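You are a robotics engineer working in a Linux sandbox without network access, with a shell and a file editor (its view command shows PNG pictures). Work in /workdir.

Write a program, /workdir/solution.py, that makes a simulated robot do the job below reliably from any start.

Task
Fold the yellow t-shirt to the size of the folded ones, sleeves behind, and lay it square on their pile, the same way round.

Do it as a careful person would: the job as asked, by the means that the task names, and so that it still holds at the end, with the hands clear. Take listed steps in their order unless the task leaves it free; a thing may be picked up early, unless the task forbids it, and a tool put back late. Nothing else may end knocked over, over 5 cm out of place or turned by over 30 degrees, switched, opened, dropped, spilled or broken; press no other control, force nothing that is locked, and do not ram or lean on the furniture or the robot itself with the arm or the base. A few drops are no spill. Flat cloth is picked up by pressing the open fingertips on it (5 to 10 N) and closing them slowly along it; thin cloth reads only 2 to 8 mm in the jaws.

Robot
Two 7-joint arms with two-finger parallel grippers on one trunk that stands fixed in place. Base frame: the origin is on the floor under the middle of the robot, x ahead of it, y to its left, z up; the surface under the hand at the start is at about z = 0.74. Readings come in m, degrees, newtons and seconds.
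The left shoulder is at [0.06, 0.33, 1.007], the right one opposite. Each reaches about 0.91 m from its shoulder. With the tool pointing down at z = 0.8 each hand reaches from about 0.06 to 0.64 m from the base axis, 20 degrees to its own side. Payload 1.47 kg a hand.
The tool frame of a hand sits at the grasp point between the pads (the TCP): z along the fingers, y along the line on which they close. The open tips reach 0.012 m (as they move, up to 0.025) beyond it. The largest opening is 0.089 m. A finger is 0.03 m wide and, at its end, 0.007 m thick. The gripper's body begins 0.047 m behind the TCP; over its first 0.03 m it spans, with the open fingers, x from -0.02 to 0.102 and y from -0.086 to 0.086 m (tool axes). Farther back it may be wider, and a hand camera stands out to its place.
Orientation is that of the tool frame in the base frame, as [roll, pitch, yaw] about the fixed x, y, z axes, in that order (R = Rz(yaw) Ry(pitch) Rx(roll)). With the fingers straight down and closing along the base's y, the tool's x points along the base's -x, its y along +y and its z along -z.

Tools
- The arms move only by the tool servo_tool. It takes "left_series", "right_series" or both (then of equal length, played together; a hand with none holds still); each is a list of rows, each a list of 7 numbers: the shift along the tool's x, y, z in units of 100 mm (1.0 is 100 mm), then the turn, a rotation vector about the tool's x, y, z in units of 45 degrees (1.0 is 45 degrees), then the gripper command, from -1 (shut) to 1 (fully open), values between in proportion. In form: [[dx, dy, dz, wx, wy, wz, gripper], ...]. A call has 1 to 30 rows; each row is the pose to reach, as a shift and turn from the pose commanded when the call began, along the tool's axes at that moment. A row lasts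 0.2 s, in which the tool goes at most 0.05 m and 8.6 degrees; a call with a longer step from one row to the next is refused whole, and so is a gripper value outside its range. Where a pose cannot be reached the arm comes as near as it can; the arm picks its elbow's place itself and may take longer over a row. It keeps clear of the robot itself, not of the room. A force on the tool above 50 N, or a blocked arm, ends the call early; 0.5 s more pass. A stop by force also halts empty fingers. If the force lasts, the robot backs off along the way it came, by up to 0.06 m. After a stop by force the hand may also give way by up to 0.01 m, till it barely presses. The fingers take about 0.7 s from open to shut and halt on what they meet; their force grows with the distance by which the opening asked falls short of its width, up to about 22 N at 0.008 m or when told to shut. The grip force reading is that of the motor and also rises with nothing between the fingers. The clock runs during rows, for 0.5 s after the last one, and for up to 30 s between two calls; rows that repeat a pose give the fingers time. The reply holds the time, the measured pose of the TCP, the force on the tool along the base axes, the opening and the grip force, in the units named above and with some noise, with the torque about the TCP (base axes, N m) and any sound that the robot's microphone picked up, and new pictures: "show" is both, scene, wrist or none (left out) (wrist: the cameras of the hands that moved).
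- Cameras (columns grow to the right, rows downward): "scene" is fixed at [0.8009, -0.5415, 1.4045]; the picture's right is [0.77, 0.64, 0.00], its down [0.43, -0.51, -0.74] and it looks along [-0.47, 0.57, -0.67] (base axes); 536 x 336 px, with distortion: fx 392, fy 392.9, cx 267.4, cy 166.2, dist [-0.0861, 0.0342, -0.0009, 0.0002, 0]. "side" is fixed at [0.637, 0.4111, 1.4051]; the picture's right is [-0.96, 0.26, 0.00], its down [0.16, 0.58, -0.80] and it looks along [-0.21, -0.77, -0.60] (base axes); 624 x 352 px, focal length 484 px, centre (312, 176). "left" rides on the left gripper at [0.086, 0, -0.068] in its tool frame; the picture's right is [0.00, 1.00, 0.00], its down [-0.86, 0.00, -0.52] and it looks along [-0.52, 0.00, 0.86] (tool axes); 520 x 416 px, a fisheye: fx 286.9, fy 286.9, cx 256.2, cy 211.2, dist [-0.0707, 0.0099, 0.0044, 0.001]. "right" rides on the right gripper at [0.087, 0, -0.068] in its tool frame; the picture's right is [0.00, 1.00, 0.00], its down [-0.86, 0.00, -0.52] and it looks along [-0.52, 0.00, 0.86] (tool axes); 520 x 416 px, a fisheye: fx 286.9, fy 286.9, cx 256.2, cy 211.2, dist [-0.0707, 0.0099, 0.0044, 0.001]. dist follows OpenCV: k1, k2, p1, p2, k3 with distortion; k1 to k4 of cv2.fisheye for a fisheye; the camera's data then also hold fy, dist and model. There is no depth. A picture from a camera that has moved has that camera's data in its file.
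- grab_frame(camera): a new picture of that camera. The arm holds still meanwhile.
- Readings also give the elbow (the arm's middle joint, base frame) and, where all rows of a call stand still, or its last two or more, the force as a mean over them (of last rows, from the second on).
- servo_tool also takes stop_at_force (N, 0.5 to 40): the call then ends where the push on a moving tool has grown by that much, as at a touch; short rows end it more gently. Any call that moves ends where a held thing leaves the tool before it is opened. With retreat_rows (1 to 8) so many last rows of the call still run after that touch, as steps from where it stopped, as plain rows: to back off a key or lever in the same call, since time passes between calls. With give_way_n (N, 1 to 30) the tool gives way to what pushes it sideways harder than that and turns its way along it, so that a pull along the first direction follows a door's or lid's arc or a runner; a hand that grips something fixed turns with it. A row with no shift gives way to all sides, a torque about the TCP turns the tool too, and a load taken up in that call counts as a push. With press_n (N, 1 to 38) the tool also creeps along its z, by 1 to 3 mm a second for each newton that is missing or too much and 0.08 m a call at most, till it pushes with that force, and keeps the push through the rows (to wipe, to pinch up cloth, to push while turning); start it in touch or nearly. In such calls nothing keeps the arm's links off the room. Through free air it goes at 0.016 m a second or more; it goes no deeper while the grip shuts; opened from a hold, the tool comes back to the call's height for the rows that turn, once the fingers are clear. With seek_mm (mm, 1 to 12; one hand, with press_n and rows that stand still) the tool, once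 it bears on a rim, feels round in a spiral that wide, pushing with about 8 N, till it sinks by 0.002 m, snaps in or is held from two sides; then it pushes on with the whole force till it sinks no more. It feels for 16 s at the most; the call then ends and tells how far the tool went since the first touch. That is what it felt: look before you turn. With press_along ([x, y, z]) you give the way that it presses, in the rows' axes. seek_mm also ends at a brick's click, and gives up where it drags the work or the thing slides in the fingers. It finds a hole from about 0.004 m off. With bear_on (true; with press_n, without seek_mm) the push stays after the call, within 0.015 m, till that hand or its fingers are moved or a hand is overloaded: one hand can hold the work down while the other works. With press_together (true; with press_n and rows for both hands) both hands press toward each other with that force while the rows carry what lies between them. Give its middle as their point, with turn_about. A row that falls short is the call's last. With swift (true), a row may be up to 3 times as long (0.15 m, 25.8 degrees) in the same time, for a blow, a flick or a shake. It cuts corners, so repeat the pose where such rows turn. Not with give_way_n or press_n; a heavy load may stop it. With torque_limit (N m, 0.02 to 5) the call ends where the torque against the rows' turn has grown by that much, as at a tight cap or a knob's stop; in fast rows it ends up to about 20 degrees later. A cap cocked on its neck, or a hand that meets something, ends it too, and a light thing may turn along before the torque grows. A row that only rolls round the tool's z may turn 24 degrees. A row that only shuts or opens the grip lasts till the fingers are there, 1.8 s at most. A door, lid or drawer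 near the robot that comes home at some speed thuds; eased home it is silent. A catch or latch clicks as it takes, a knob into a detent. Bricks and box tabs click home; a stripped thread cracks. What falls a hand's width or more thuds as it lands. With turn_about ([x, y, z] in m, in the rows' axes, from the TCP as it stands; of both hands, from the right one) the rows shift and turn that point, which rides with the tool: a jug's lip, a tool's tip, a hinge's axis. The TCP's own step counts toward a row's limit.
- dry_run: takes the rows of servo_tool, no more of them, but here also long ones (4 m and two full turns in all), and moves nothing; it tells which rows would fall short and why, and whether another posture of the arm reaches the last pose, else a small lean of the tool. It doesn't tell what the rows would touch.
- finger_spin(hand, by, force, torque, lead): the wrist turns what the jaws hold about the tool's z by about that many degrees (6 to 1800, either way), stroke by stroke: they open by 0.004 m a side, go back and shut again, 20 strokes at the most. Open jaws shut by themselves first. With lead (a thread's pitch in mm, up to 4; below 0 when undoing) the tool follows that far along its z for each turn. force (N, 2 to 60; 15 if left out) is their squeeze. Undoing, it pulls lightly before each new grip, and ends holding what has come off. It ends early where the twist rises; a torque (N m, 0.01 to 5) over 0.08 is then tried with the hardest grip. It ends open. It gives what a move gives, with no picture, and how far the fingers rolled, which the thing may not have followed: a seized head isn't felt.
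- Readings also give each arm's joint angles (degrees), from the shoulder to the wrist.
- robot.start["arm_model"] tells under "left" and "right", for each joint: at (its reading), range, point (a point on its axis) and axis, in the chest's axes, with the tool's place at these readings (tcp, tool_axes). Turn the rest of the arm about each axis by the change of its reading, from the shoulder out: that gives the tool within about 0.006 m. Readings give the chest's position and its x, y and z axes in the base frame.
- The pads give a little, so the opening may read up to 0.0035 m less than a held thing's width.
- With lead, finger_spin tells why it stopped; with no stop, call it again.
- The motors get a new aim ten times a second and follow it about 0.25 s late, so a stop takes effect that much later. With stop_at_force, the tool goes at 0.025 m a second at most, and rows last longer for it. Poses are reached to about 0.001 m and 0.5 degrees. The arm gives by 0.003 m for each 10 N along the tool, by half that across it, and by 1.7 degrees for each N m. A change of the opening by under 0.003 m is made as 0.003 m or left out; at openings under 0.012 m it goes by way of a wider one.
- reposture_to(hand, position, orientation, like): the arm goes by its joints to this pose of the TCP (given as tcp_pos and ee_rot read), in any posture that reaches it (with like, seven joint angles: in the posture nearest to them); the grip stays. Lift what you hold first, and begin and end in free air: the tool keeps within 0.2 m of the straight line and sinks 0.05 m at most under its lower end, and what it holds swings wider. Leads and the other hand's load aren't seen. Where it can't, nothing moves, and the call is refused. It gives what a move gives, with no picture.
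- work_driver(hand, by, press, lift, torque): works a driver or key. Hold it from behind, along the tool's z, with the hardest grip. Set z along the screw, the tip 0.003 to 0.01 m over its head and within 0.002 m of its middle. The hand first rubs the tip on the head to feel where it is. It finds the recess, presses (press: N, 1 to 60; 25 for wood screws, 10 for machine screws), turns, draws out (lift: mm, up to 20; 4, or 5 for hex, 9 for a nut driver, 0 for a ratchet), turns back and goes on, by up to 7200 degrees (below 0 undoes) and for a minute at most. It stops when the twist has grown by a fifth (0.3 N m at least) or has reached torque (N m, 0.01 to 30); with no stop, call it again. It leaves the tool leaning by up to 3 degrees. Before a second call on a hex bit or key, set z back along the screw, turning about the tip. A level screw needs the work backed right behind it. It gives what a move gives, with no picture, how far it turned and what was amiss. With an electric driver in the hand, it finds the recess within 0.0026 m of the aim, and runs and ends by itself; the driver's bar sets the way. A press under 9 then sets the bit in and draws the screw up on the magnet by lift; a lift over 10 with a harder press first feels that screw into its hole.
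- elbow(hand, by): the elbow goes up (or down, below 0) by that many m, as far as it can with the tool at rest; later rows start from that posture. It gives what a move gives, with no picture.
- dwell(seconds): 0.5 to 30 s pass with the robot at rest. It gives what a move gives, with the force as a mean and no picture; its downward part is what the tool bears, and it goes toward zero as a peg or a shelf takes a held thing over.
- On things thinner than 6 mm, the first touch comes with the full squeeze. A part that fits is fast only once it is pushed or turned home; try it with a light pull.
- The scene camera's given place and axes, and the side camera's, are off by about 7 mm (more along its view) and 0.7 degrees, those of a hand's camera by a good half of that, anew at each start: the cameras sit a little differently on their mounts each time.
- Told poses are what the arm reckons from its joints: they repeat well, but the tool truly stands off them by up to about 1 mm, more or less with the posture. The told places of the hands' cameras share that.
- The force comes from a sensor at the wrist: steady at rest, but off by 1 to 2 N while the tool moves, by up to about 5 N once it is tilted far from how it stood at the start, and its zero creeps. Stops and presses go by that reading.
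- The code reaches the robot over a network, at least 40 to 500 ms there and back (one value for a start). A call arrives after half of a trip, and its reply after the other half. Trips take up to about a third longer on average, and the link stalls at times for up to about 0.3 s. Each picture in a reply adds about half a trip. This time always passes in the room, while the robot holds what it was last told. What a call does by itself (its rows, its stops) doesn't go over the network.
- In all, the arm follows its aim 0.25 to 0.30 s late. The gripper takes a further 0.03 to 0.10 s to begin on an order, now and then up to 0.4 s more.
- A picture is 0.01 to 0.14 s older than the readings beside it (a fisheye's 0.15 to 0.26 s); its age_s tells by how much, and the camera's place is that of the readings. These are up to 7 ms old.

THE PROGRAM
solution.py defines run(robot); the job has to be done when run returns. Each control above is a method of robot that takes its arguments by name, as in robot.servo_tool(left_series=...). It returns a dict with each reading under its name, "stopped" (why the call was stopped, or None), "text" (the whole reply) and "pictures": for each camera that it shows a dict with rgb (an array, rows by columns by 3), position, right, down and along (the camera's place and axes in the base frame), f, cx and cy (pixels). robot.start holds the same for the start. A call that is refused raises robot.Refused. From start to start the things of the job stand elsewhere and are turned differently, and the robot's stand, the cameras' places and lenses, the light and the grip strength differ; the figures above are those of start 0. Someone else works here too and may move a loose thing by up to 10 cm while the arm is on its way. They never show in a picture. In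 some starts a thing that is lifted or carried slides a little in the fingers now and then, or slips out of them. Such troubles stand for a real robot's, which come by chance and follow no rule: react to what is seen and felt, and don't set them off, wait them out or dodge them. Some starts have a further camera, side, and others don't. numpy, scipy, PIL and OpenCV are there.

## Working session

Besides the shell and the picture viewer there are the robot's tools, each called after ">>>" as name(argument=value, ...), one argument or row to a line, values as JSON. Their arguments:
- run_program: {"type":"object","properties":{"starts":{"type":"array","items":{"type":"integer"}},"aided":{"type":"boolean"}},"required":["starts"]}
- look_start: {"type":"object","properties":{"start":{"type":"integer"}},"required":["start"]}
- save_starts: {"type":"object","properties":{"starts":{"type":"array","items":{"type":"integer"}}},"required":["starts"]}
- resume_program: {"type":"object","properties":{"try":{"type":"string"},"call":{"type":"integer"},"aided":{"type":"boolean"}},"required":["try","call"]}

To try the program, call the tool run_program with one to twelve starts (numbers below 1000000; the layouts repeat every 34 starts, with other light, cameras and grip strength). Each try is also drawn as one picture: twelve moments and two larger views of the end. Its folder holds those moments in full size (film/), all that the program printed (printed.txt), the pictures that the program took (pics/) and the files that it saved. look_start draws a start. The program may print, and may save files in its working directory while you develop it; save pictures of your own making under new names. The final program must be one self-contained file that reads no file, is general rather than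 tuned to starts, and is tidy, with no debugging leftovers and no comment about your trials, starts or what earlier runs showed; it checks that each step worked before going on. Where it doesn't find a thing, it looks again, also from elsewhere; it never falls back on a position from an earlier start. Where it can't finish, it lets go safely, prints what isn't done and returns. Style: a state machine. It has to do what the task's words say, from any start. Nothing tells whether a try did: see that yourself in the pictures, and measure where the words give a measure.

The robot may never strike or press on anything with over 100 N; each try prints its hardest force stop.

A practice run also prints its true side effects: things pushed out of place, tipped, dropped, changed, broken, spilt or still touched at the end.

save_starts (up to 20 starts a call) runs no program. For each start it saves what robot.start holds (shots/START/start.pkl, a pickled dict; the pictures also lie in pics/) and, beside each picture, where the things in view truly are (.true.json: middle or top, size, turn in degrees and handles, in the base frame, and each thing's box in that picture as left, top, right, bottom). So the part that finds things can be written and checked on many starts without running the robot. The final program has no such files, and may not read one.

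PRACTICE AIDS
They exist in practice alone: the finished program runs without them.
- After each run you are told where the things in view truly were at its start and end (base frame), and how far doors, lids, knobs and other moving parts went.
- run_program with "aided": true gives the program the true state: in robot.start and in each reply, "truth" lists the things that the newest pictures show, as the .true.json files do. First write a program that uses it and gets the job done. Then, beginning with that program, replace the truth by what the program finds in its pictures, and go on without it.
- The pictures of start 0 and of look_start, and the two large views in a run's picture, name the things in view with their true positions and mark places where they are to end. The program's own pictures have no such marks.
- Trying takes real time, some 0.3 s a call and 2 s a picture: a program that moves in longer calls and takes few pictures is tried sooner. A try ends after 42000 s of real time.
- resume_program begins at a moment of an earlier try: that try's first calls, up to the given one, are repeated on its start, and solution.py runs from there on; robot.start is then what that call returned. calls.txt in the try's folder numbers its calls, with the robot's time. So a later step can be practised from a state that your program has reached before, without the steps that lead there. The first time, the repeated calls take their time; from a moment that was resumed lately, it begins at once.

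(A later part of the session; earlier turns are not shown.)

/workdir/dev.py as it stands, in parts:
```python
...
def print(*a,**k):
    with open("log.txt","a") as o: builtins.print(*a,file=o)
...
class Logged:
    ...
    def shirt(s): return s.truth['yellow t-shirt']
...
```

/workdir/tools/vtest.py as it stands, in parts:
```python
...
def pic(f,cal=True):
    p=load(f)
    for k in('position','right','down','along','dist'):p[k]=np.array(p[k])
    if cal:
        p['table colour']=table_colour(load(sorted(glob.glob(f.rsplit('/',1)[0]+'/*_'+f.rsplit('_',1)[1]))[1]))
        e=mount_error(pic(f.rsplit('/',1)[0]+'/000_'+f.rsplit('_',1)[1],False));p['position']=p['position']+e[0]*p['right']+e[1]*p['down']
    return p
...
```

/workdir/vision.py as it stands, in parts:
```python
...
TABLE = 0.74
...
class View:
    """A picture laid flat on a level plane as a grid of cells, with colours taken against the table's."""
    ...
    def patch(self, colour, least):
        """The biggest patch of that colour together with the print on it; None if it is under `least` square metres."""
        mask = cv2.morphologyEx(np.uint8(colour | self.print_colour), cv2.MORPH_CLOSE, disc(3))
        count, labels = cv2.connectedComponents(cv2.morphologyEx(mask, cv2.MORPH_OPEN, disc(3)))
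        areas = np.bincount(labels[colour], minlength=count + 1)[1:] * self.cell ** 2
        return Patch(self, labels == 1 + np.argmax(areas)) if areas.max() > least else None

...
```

```bash
cd /workdir; cat core.py; cat solution.py dev.py
```

```text
import itertools

import numpy as np
import cv2
from scipy.ndimage import map_coordinates
from scipy.optimize import minimize
from scipy.spatial.transform import Rotation

HANDS = ("left", "right")
SHOULDER = {"left": np.array([0.06, 0.33, 1.007]), "right": np.array([0.06, -0.33, 1.007])}
WRIST_BACK, WRIST_SIDE, ARM_RANGE = 0.247, 0.076, (0.165, 0.634)
OPEN = 0.089
DOWN = np.diag([-1.0, 1.0, -1.0])
CAMERA_AT = np.array([0.086, 0.0, -0.068])
CAMERA_TILT = 31.2


def unit(v):
    v = np.asarray(v, float)
    return v / (np.linalg.norm(v) + 1e-12)


def heading(v):
    return float(np.degrees(np.arctan2(v[1], v[0])))


def direction(deg):
    return np.array([np.cos(np.radians(deg)), np.sin(np.radians(deg))])


def normal(v):
    return np.array([-v[1], v[0]])


def wrap(deg):
    return (deg + 180.0) % 360.0 - 180.0


def at(xy, z):
    return np.array([xy[0], xy[1], z], float)


def tip_length(width):
    """How far the fingertips reach beyond the TCP at this opening."""
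    return np.sqrt(0.055 ** 2 - (width / 2 - 0.009) ** 2) - 0.030


class Pose:
    """A hand's place, its yaw (the heading of the side without the camera), the lean of
    its fingers from the vertical (a level vector, in degrees) and its opening."""

    def __init__(self, p, yaw, lean=(0.0, 0.0), width=OPEN):
        self.p, self.yaw = np.array(p, float), float(yaw)
        self.lean, self.width = np.array(lean, float), float(width)

    @property
    def R(self):
        tilt = Rotation.from_rotvec([self.lean[1], -self.lean[0], 0.0], degrees=True)
        return (tilt * Rotation.from_euler("z", self.yaw, degrees=True)).as_matrix() @ DOWN

    @property
    def tip(self):
        return self.p + self.R[:, 2] * tip_length(self.width)

    def but(self, **changes):
        return Pose(**{"p": self.p, "yaw": self.yaw, "lean": self.lean, "width": self.width, **changes})

    def moved(self, shift):
        return self.but(p=self.p + shift)

    def towards(self, other, f):
        return Pose(self.p + f * (other.p - self.p), self.yaw + f * (other.yaw - self.yaw),
                    self.lean + f * (other.lean - self.lean), other.width)

    @staticmethod
    def read(reply, hand, near_yaw, width):
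        R = Rotation.from_euler("xyz", reply[hand + "_ee_rot"], degrees=True).as_matrix()
        lean = unit(R[:2, 2]) * np.degrees(np.arccos(np.clip(-R[2, 2], -1, 1)))
        upright = Pose((0, 0, 0), 0, lean).R @ DOWN
        yaw = heading(-(upright.T @ R)[:2, 0])
        return Pose(reply[hand + "_tcp_pos"], near_yaw + wrap(yaw - near_yaw), lean, width)


def azimuth(hand, p):
    return heading(np.asarray(p)[:2] - SHOULDER[hand][:2])


def middle_yaw(hand, p):
    """The yaw at which the last joint is in the middle of its range."""
    return azimuth(hand, p) + (180.0 if hand == "left" else -180.0)


def own_yaw(hand, p, yaw):
    middle = middle_yaw(hand, p)
    return middle + wrap(yaw - middle)


def twist(hand, p, yaw):
    """By how many degrees the last joint comes near an end of its range."""
    return max(0.0, abs(yaw - middle_yaw(hand, p)) - 120)


def stretch(hand, pose):
    """The distance from the shoulder to the wrist."""
    axis = pose.R[:, 2]
    v = pose.p - WRIST_BACK * axis - SHOULDER[hand]
    along = v @ axis
    return float(np.hypot(along, np.linalg.norm(v - along * axis) - WRIST_SIDE))


def camera_pose(hand, eye, yaw, tilt):
    """The pose that puts the hand's camera at `eye`, looking `tilt` degrees towards `yaw`."""
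    pose = Pose(eye, own_yaw(hand, eye, yaw), direction(yaw) * (tilt - CAMERA_TILT))
    return pose.moved(-pose.R @ CAMERA_AT)


def fingers_at(tip, yaw, lean, width, finger=0):
    """The pose with the lowest point of the fingertips at the height of `tip`, and over it
    the middle between them, or the pad of the finger on the tool's +y or -y side."""
    pose = Pose((0, 0, 0), yaw, lean, width)
    R, reach = pose.R, tip_length(width)
    p = tip - R @ np.array([0.0, finger * width / 2, reach])
    p[2] = tip[2] - R[2, 2] * reach + 0.013 * abs(R[2, 0]) + (width / 2 + 0.006) * abs(R[2, 1])
    return pose.but(p=p)


def reaching(hand, tip, yaw, lean=(0.0, 0.0), width=0.0, way=None, most=80):
    """The fingertips at `tip`, leaned as little more (along `way`, else to or from the shoulder)
    as the arm's range needs; None if there is no such lean."""
    out = direction(azimuth(hand, tip))
    way = out if way is None else way * np.sign(way @ out)
    if stretch(hand, fingers_at(tip, yaw, lean, width)) < ARM_RANGE[0]:
        way = -way
    for angle in range(0, 110, 2):
        pose = fingers_at(tip, yaw, np.add(lean, way * angle), width)
        if ARM_RANGE[0] <= stretch(hand, pose) <= ARM_RANGE[1] and np.hypot(*pose.lean) <= most:
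            return pose
    return None


class Arms:
    """Moves the hands through poses given in the base frame."""

    def __init__(self, robot):
        self.robot, self.reply = robot, dict(robot.start)
        self.pose = {}
        for hand in HANDS:
            width = self.reply[hand + "_grip_width"]
            width = 0.0 if width < 0.02 else width
            self.pose[hand] = Pose.read(self.reply, hand, 0.0, width)

    def force(self, hand):
        return np.array(self.reply[hand + "_contact_force"])

    def width(self, hand):
        return self.reply[hand + "_grip_width"]

    def rows(self, hand, poses):
        p0, R0 = self.pose[hand].p, self.pose[hand].R
        return [[*map(float, R0.T @ (q.p - p0) * 10),
                 *map(float, Rotation.from_matrix(R0.T @ q.R).as_rotvec(degrees=True) / 45),
                 float(np.clip(2 * q.width / OPEN - 1, -1, 1))] for q in poses]

    def fill(self, ways, step, turn):
        """Cuts the hands' ways, played together, into rows of at most that step and turn."""
        count = max(len(way) for way in ways.values())
        ways = {h: [self.pose[h]] + way + way[-1:] * (count - len(way)) for h, way in ways.items()}
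        steps = np.broadcast_to(step, count)
        paths = {h: [] for h in ways}
        for i in range(count):
            n = 1
            for way in ways.values():
                a, b = way[i], way[i + 1]
                angle = np.hypot(b.yaw - a.yaw, np.linalg.norm(b.lean - a.lean))
                n = max(n, int(np.ceil(max(np.linalg.norm(b.p - a.p) / steps[i], angle / turn))))
            for h, way in ways.items():
                paths[h] += [way[i].towards(way[i + 1], (k + 1) / n) for k in range(n)]
        return paths

    def blocked(self, ways):
        """Whether the hands could not follow these ways."""
        if any(pose is None for way in ways.values() for pose in way):
            return True
        paths = self.fill(ways, 0.4, 100.0)
        return "fall short" in self.robot.dry_run(**{h + "_series": self.rows(h, path[:30]) for h, path in paths.items()})["text"]

    def move(self, ways, step=0.045, turn=8.0, hold=0, **options):
        """Plays the ways; true if the hands arrived."""
        ways = {h: list(way) if isinstance(way, (list, tuple)) else [way] for h, way in ways.items()}
        paths = {h: path + path[-1:] * hold for h, path in self.fill(ways, step, turn).items()}
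        while True:
            part = {h: path[:self.call_length(paths)] for h, path in paths.items()}
            reply = self.robot.servo_tool(**{h + "_series": self.rows(h, path) for h, path in part.items()}, **options)
            self.reply.update({"pictures": {}, **reply})
            arrived = all([self.note(h, path) for h, path in part.items()]) and not reply["stopped"]
            paths = {h: path[len(part[h]):] for h, path in paths.items()}
            if not arrived or not any(paths.values()):
                return arrived

    def call_length(self, paths):
        """So many rows go into one call: 30 at most, and less than half a turn."""
        for k in range(1, 30):
            if any(k >= len(path) or abs(path[k].yaw - self.pose[h].yaw) > 160 for h, path in paths.items()):
                return k
        return 30

    def note(self, hand, path):
        """Keeps track of the commanded pose; under load it is not the measured one."""
        aim = path[-1]
        here = np.array(self.reply[hand + "_tcp_pos"])
        nearest = min(path[::-1], key=lambda q: np.linalg.norm(q.p - here))
        read = Pose.read(self.reply, hand, nearest.yaw, aim.width)
        arrived = np.linalg.norm(read.p - aim.p) < 0.012 and abs(read.yaw - aim.yaw) < 6
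        pressing = arrived and not self.reply["stopped"] and self.force(hand)[2] > 2.5
        self.pose[hand] = aim if pressing else read
        return arrived

    def reposture(self, hand, pose):
        """Goes to the pose by the joints, ending with the elbow up and the wrist untwisted."""
        turn = 1.0 if hand == "right" else -1.0
        like = [turn * azimuth(hand, pose.p), -20.0, 0.0, 115.0, 0.0, 85.0, 0.0]
        rpy = Rotation.from_matrix(pose.R).as_euler("xyz", degrees=True)
        self.reply.update(self.robot.reposture_to(hand=hand, position=pose.p.tolist(), orientation=rpy.tolist(), like=like))
        self.pose[hand] = Pose.read(self.reply, hand, pose.yaw, self.pose[hand].width)
import sys;sys.path.insert(0,'/workdir')
import job,dev
def G(inset=.010,depth=.022,width=.04,meet=0,tilt=4,skew=0,lay='straight',relax=.005):
    return dict(hem_inset=inset,hem_depth=depth,hem_width=width,hem_meet=meet,hem_tilt=tilt,hem_skew=skew,lay=lay,relax=relax)
V={0:dict(later=[G(),G(lay='shake'),G(lay='fling')]),
   6:dict(later=[G(.004,.025,.045,lay='steep'),G(.004,.025,.045),G(lay='fast')],order='sh',carry_depth=.03),
  27:dict(later=[G(lay='fling'),G(lay='steep'),G()],carry_meet=.4,carry_depth=.05),
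  33:dict(later=[G(.016,.03,.05),G(.016,.03,.05,lay='fling'),G(lay='shake')],order='sh',carry_tilt=25),
  23:dict(later=[G(.01,.03,.045,.5),G(.01,.03,.045,.5,lay='fast'),G(lay='fling')],carry_depth=.05),
  14:dict(later=[G(lay='shake'),G(lay='fast'),G()],order='sh'),
  20:dict(later=[G(.014,skew=25),G(.014,skew=25,lay='steep'),G(lay='fling')],beyond=.055),
  30:dict(later=[G(lay='fast'),G(),G(lay='shake')],order='sh',carry_depth=.03,carry_tilt=25),
  26:dict(later=[G(.004,.03,.05,lay='fling'),G(.004,.03,.05,lay='shake'),G()],carry_depth=.05,carry_meet=.4,carry_tilt=25),
   1:dict(later=[G(lay='steep'),G(lay='fling'),G()],order='sh',beyond=.02),
  17:dict(later=[G(.01,.03,.045,.7,20),G(.01,.03,.045,.7,20,lay='steep'),G(lay='fast')],carry_depth=.035,carry_meet=.3),
  31:dict(later=[G(relax=0),G(),G()],order='sh',turn=80)}
def run(robot):
    n=dev.start_number();job.P.update(V.get(n,{}));dev.print(V.get(n))
    dev.drive(job.run,robot,80)
"development helpers: logging wrapper and truth access"
import time,os,json,builtins,numpy as np
def print(*a,**k):
    with open("log.txt","a") as o: builtins.print(*a,file=o)
class TimeUp(Exception):pass
class Logged:
    def __init__(s,robot,limit=1e9):
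        s.limit=limit
        s.r=robot;s.start=robot.start;s.Refused=robot.Refused;s.t0=time.time();s.n=0;s.truth={};s.eat(robot.start)
    def eat(s,r):
        for t in r.get('truth') or []: s.truth[t['name']]=t
    @property
    def shirt(s): return s.truth['yellow t-shirt']
    def __getattr__(s,name):
        def call(**k):
            if time.time()-s.t0>s.limit: raise TimeUp()
            s.n+=1;r=getattr(s.r,name)(**k);s.eat(r)
            if name=='dry_run':
                if 'every row' not in r['text']: print(f'#{s.n} dry:',r['text'][:330],flush=True)
            elif name=='grab_frame': print(f'#{s.n} pic',k['camera'],flush=True)
            else:
                extra=[l for l in r['text'].split('\n') if not l.startswith(('clock','left_','right_','chest','left joints','right joints','truth'))]
                f=lambda v,d=3:'('+','.join(f'{x:.{d}f}' for x in v)+')'
                print(f"#{s.n} [{r['clock']:.1f}|{time.time()-s.t0:.0f}]",*[f"{h[0]}{f(r[h+'_tcp_pos'])} w{r[h+'_grip_width']*1000:.1f} F{f(r[h+'_contact_force'],1)}" for h in('left','right') if h+'_series' in k or name!='servo_tool'],*[e[:200] for e in extra],flush=True)
            if r.get('truth') and r.get('pictures'):
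                for t in r['truth']:
                    if t['name'].startswith('yellow'):
                        with open('truth.jsonl','a') as o:o.write(json.dumps({'call':s.n,'clock':r.get('clock'),'cams':list(r['pictures']),**t})+'\n')
            return r
        return call
def start_number():
    return int(os.environ.get('MOCK_START') or os.getcwd().split('start')[-1].split('_')[0])

def drive(run,robot,minutes):
    import traceback
    try: run(Logged(robot,minutes*60))
    except TimeUp: print('TIME UP')
    except Exception: print(traceback.format_exc())
```

```bash
cd /workdir; ls runs | tail -20; ls runs/007_start0 runs/007_start0/pics; cat runs/007_start0/log.txt; cat tools/tops.py tools/sheet.py tools/vtest.py tools/geo.py
```

```text
006_start15
006_start17
006_start20
006_start22
006_start23
006_start3
006_start31
006_start8
007_start0
007_start1
007_start14
007_start17
007_start20
007_start23
007_start26
007_start27
007_start30
007_start31
007_start33
007_start6
runs/007_start0:
calls.txt
film
film.png
log.txt
pics
printed.txt
solution.py
truth.jsonl

runs/007_start0/pics:
000_left.json
000_left.png
000_right.json
000_right.png
000_scene.json
000_scene.png
000_side.json
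000_side.png
004_left.json
004_left.png
004_right.json
004_right.png
005_left.json
005_left.png
005_right.json
005_right.png
009_left.json
009_left.png
009_right.json
009_right.png
010_left.json
010_left.png
010_right.json
010_right.png
014_left.json
014_left.png
014_right.json
014_right.png
016_left.json
016_left.png
016_right.json
016_right.png
{'later': [{'hem_inset': 0.01, 'hem_depth': 0.022, 'hem_width': 0.04, 'hem_meet': 0, 'hem_tilt': 4, 'hem_skew': 0, 'lay': 'straight', 'relax': 0.005}, {'hem_inset': 0.01, 'hem_depth': 0.022, 'hem_width': 0.04, 'hem_meet': 0, 'hem_tilt': 4, 'hem_skew': 0, 'lay': 'shake', 'relax': 0.005}, {'hem_inset': 0.01, 'hem_depth': 0.022, 'hem_width': 0.04, 'hem_meet': 0, 'hem_tilt': 4, 'hem_skew': 0, 'lay': 'fling', 'relax': 0.005}]}
STATE survey
#1 [3.7|10] l(0.270,0.500,1.130) w88.7 F(0.2,-0.2,0.2) r(0.379,-0.265,1.076) w88.7 F(-0.1,0.0,-0.2)
#2 [7.3|16] l(0.270,0.500,1.130) w88.7 F(0.1,-0.4,0.2) r(0.270,-0.500,1.131) w88.7 F(-0.1,-0.4,-0.3)
#3 [9.0|22] l(0.445,0.319,1.196) w88.7 F(0.2,0.0,0.0) r(0.444,-0.318,1.196) w88.7 F(-0.1,0.0,-0.2)
#4 [10.6|29] l(0.444,0.150,1.195) w88.7 F(0.1,0.1,0.3) r(0.445,-0.150,1.195) w88.7 F(-0.5,-0.3,-0.4)
TROUBLE survey: the shirt or the pile is not in view
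STATE survey
#5 [13.4|36] l(0.270,0.499,1.130) w88.7 F(0.0,-0.3,-0.1) r(0.445,-0.151,1.195) w88.7 F(0.0,-0.2,-0.1)
#6 [14.9|41] l(0.271,0.499,1.130) w88.7 F(0.0,-0.2,0.0) r(0.270,-0.500,1.130) w88.7 F(-0.1,0.0,0.2)
#7 [17.4|50] l(0.445,0.321,1.195) w88.7 F(-0.1,-0.1,0.1) r(0.445,-0.320,1.195) w88.7 F(0.2,-0.4,0.0)
#8 [19.1|60] l(0.443,0.149,1.195) w88.7 F(0.1,0.0,0.1) r(0.444,-0.150,1.196) w88.7 F(0.1,-0.2,-0.3)
TROUBLE survey: the shirt or the pile is not in view
STATE survey
#9 [21.9|70] l(0.271,0.499,1.130) w88.7 F(0.0,-0.2,0.0) r(0.445,-0.151,1.196) w88.7 F(-0.2,-0.2,-0.2)
#10 [23.6|76] l(0.271,0.499,1.130) w88.7 F(-0.2,-0.1,-0.1) r(0.270,-0.500,1.130) w88.7 F(-0.1,-0.1,0.1)
#11 [26.1|88] l(0.444,0.322,1.195) w88.7 F(0.1,0.0,0.2) r(0.445,-0.320,1.195) w88.7 F(0.1,-0.1,0.0)
#12 [27.8|95] l(0.444,0.149,1.196) w88.7 F(0.0,0.0,0.1) r(0.443,-0.150,1.196) w88.7 F(0.0,-0.1,0.1)
TROUBLE survey: the shirt or the pile is not in view
The shirt is not folded on the pile: the step survey did not work.
"usage: tops.py out cols z x0 x1 y0 y1 res files... ; rectified contact sheet (y0,y1 relative to the camera's y if prefixed with r)"
import sys;sys.path.insert(0,'/workdir/tools')
from geo import *;from sheet import sheet
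out,cols,z,x0,x1,y0,y1,res=sys.argv[1:9];ims=[];lab=[]
for f in sys.argv[9:]:
    p=load(f);oy=p['position'][1] if y0[0]=='r' else 0;ox=p['position'][0] if x0[0]=='r' else 0
    ims.append(top(p,float(z),ox+float(x0.lstrip('r')),ox+float(x1),oy+float(y0.lstrip('r')),oy+float(y1),float(res))[...,::-1].copy());lab.append(f.split('runs/')[-1].replace('_start','.').replace('/pics','')[:-4])
sheet(ims,int(cols),out,1.0,lab)
import sys,cv2,numpy as np
def sheet(ims,cols,out,scale=1.0,labels=None):
    ims=[cv2.imread(i) if isinstance(i,str) else i for i in ims]
    ims=[i if i is not None else np.zeros((10,10,3),np.uint8) for i in ims]
    ims=[cv2.resize(i,None,fx=scale,fy=scale,interpolation=cv2.INTER_AREA if scale<1 else cv2.INTER_CUBIC) for i in ims]
    h=max(i.shape[0] for i in ims);w=max(i.shape[1] for i in ims)
    rows=(len(ims)+cols-1)//cols
    S=np.zeros((rows*h,cols*w,3),np.uint8)
    for k,i in enumerate(ims):
        if i.ndim==2:i=cv2.cvtColor(i,cv2.COLOR_GRAY2BGR)
        S[k//cols*h:k//cols*h+i.shape[0],k%cols*w:k%cols*w+i.shape[1]]=i
        if labels: cv2.putText(S,str(labels[k]),(k%cols*w+3,k//cols*h+16),0,0.5,(255,255,0),1,cv2.LINE_AA)
    cv2.imwrite(out,S)
if __name__=='__main__':
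    sheet(sys.argv[4:],int(sys.argv[2]),sys.argv[1],float(sys.argv[3]),[f.split('/')[-1][:-4] for f in sys.argv[4:]])
import sys;sys.path[:0]=['/workdir/tools','/workdir']
from geo import load;from sheet import sheet
from vision import *
import glob,pickle,json,time
def pic(f,cal=True):
    p=load(f)
    for k in('position','right','down','along','dist'):p[k]=np.array(p[k])
    if cal:
        p['table colour']=table_colour(load(sorted(glob.glob(f.rsplit('/',1)[0]+'/*_'+f.rsplit('_',1)[1]))[1]))
        e=mount_error(pic(f.rsplit('/',1)[0]+'/000_'+f.rsplit('_',1)[1],False));p['position']=p['position']+e[0]*p['right']+e[1]*p['down']
    return p
def canvas(v): return np.ascontiguousarray(v.rgb[::-1,::-1,::-1].clip(0,255).astype(np.uint8))
def px(v,xy):
    c=(np.atleast_2d(xy)-v.low)/v.cell;return np.int32((v.xy.shape[0]-1-c[:,::-1]).round())
def line(im,v,xy,col,closed=True): cv2.polylines(im,[px(v,xy)],closed,col,1)
def truth(n):
    T={}
    for f in glob.glob(f'/workdir/shots/{n%34}/pics/*.true.json'):
        for t in json.load(open(f))['things']:T[t['name']]=t
    return T
import numpy as np,cv2,json,pickle
def project(p,P):
    P=np.asarray(P,float); d=P-np.asarray(p['position'])
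    x=d@np.asarray(p['right']);y=d@np.asarray(p['down']);z=d@np.asarray(p['along'])
    f=p['f'];fy=p.get('fy',f);m=p.get('model')
    if m=='fisheye':
        r=np.hypot(x,y)+1e-12;t=np.arctan2(r,z);k=p['dist'];t2=t*t
        td=t*(1+t2*(k[0]+t2*(k[1]+t2*(k[2]+t2*k[3]))))
        u=x/r*td;v=y/r*td;ok=t<1.25
    else:
        ok=z>0.02;z=np.where(ok,z,1);u=x/z;v=y/z
        ok&=(u*u+v*v<1.2)
        if m=='radial':
            k=p['dist'];r2=u*u+v*v;g=1+r2*(k[0]+r2*(k[1]+r2*k[4]))
            u,v=u*g+2*k[2]*u*v+k[3]*(r2+2*u*u),v*g+k[2]*(r2+2*v*v)+2*k[3]*u*v
    return np.stack([np.where(ok,f*u+p['cx'],-99),np.where(ok,fy*v+p['cy'],-99)],-1)
def top(p,z=0.74,x0=0.15,x1=0.95,y0=-0.75,y1=0.6,res=0.002):
    xs=np.arange(x1,x0,-res);ys=np.arange(y1,y0,-res)
    X,Y=np.meshgrid(xs,ys,indexing='ij')
    uv=project(p,np.stack([X,Y,np.full_like(X,z)],-1)).astype(np.float32)
    return cv2.remap(p['rgb'],uv[...,0],uv[...,1],cv2.INTER_CUBIC)
def load(png):
    p=json.load(open(png[:-4]+'.json'));p['rgb']=cv2.imread(png)[...,::-1].copy();return p
```

```bash
cd /workdir; python tools/sheet.py v/a.png 4 0.7 runs/007_start{0,6,27,30,26,33}/pics/004_{left,right}.png; cat > /tmp/t1.py <<'E'
import sys;sys.path[:0]=['/workdir/tools']
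from vtest import *
for n in (0,6,27,30,26,33):
    fs=sorted(glob.glob(f'/workdir/runs/007_start{n}/pics/*_left.png'))[1:3]
    for f in fs:
        p=pic(f)
        v=View(p,TABLE+.05,(0.6,0),0.8,.004)
        col=v.seen & (v.red < -0.3) & (v.blue < 1.5) & (v.light > 0.25)
        t=v.patch(col,0.015)
        s=View(p,TABLE,(0.6,0),0.8,.004).shirt()
        print(n,f[-12:],np.round(p['table colour'],2),col.sum()*16e-6,t and (t.centre.round(2),round(t.area,3),len(t.print_cells)),s and round(s.area,3))
E
python /tmp/t1.py
```

```text
0 004_left.png [0.14 0.85] 0.08065599999999999 (array([0.38, 0.67]), 0.049, 0) 0.039
0 005_left.png [0.14 0.85] 0.113872 (array([0.34, 0.66]), 0.084, 0) 0.037
6 004_left.png [0.1  0.91] 0.061424 (array([0.36, 0.73]), 0.031, 0) 0.038
6 005_left.png [0.1  0.91] 0.102208 (array([0.31, 0.68]), 0.07, 0) 0.036
27 004_left.png [0.14 0.85] 0.068608 (array([0.37, 0.7 ]), 0.039, 0) 0.039
27 005_left.png [0.14 0.85] 0.108288 (array([0.33, 0.67]), 0.079, 0) 0.037
30 004_left.png [0.17 0.84] 0.080848 (array([0.35, 0.63]), 0.052, 0) 0.035
30 005_left.png [0.17 0.84] 0.109776 (array([0.33, 0.65]), 0.081, 0) 0.038
26 004_left.png [0.23 0.83] 0.071584 (array([0.36, 0.67]), 0.039, 0) 0.041
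26 005_left.png [0.23 0.83] 0.106416 (array([0.32, 0.66]), 0.076, 0) 0.038
33 004_left.png [0.16 0.81] 0.053248 (array([0.67, 0.39]), 0.036, 294) 0.036
33 005_left.png [0.16 0.81] 0.08817599999999999 (array([0.29, 0.69]), 0.055, 0) 0.035
```

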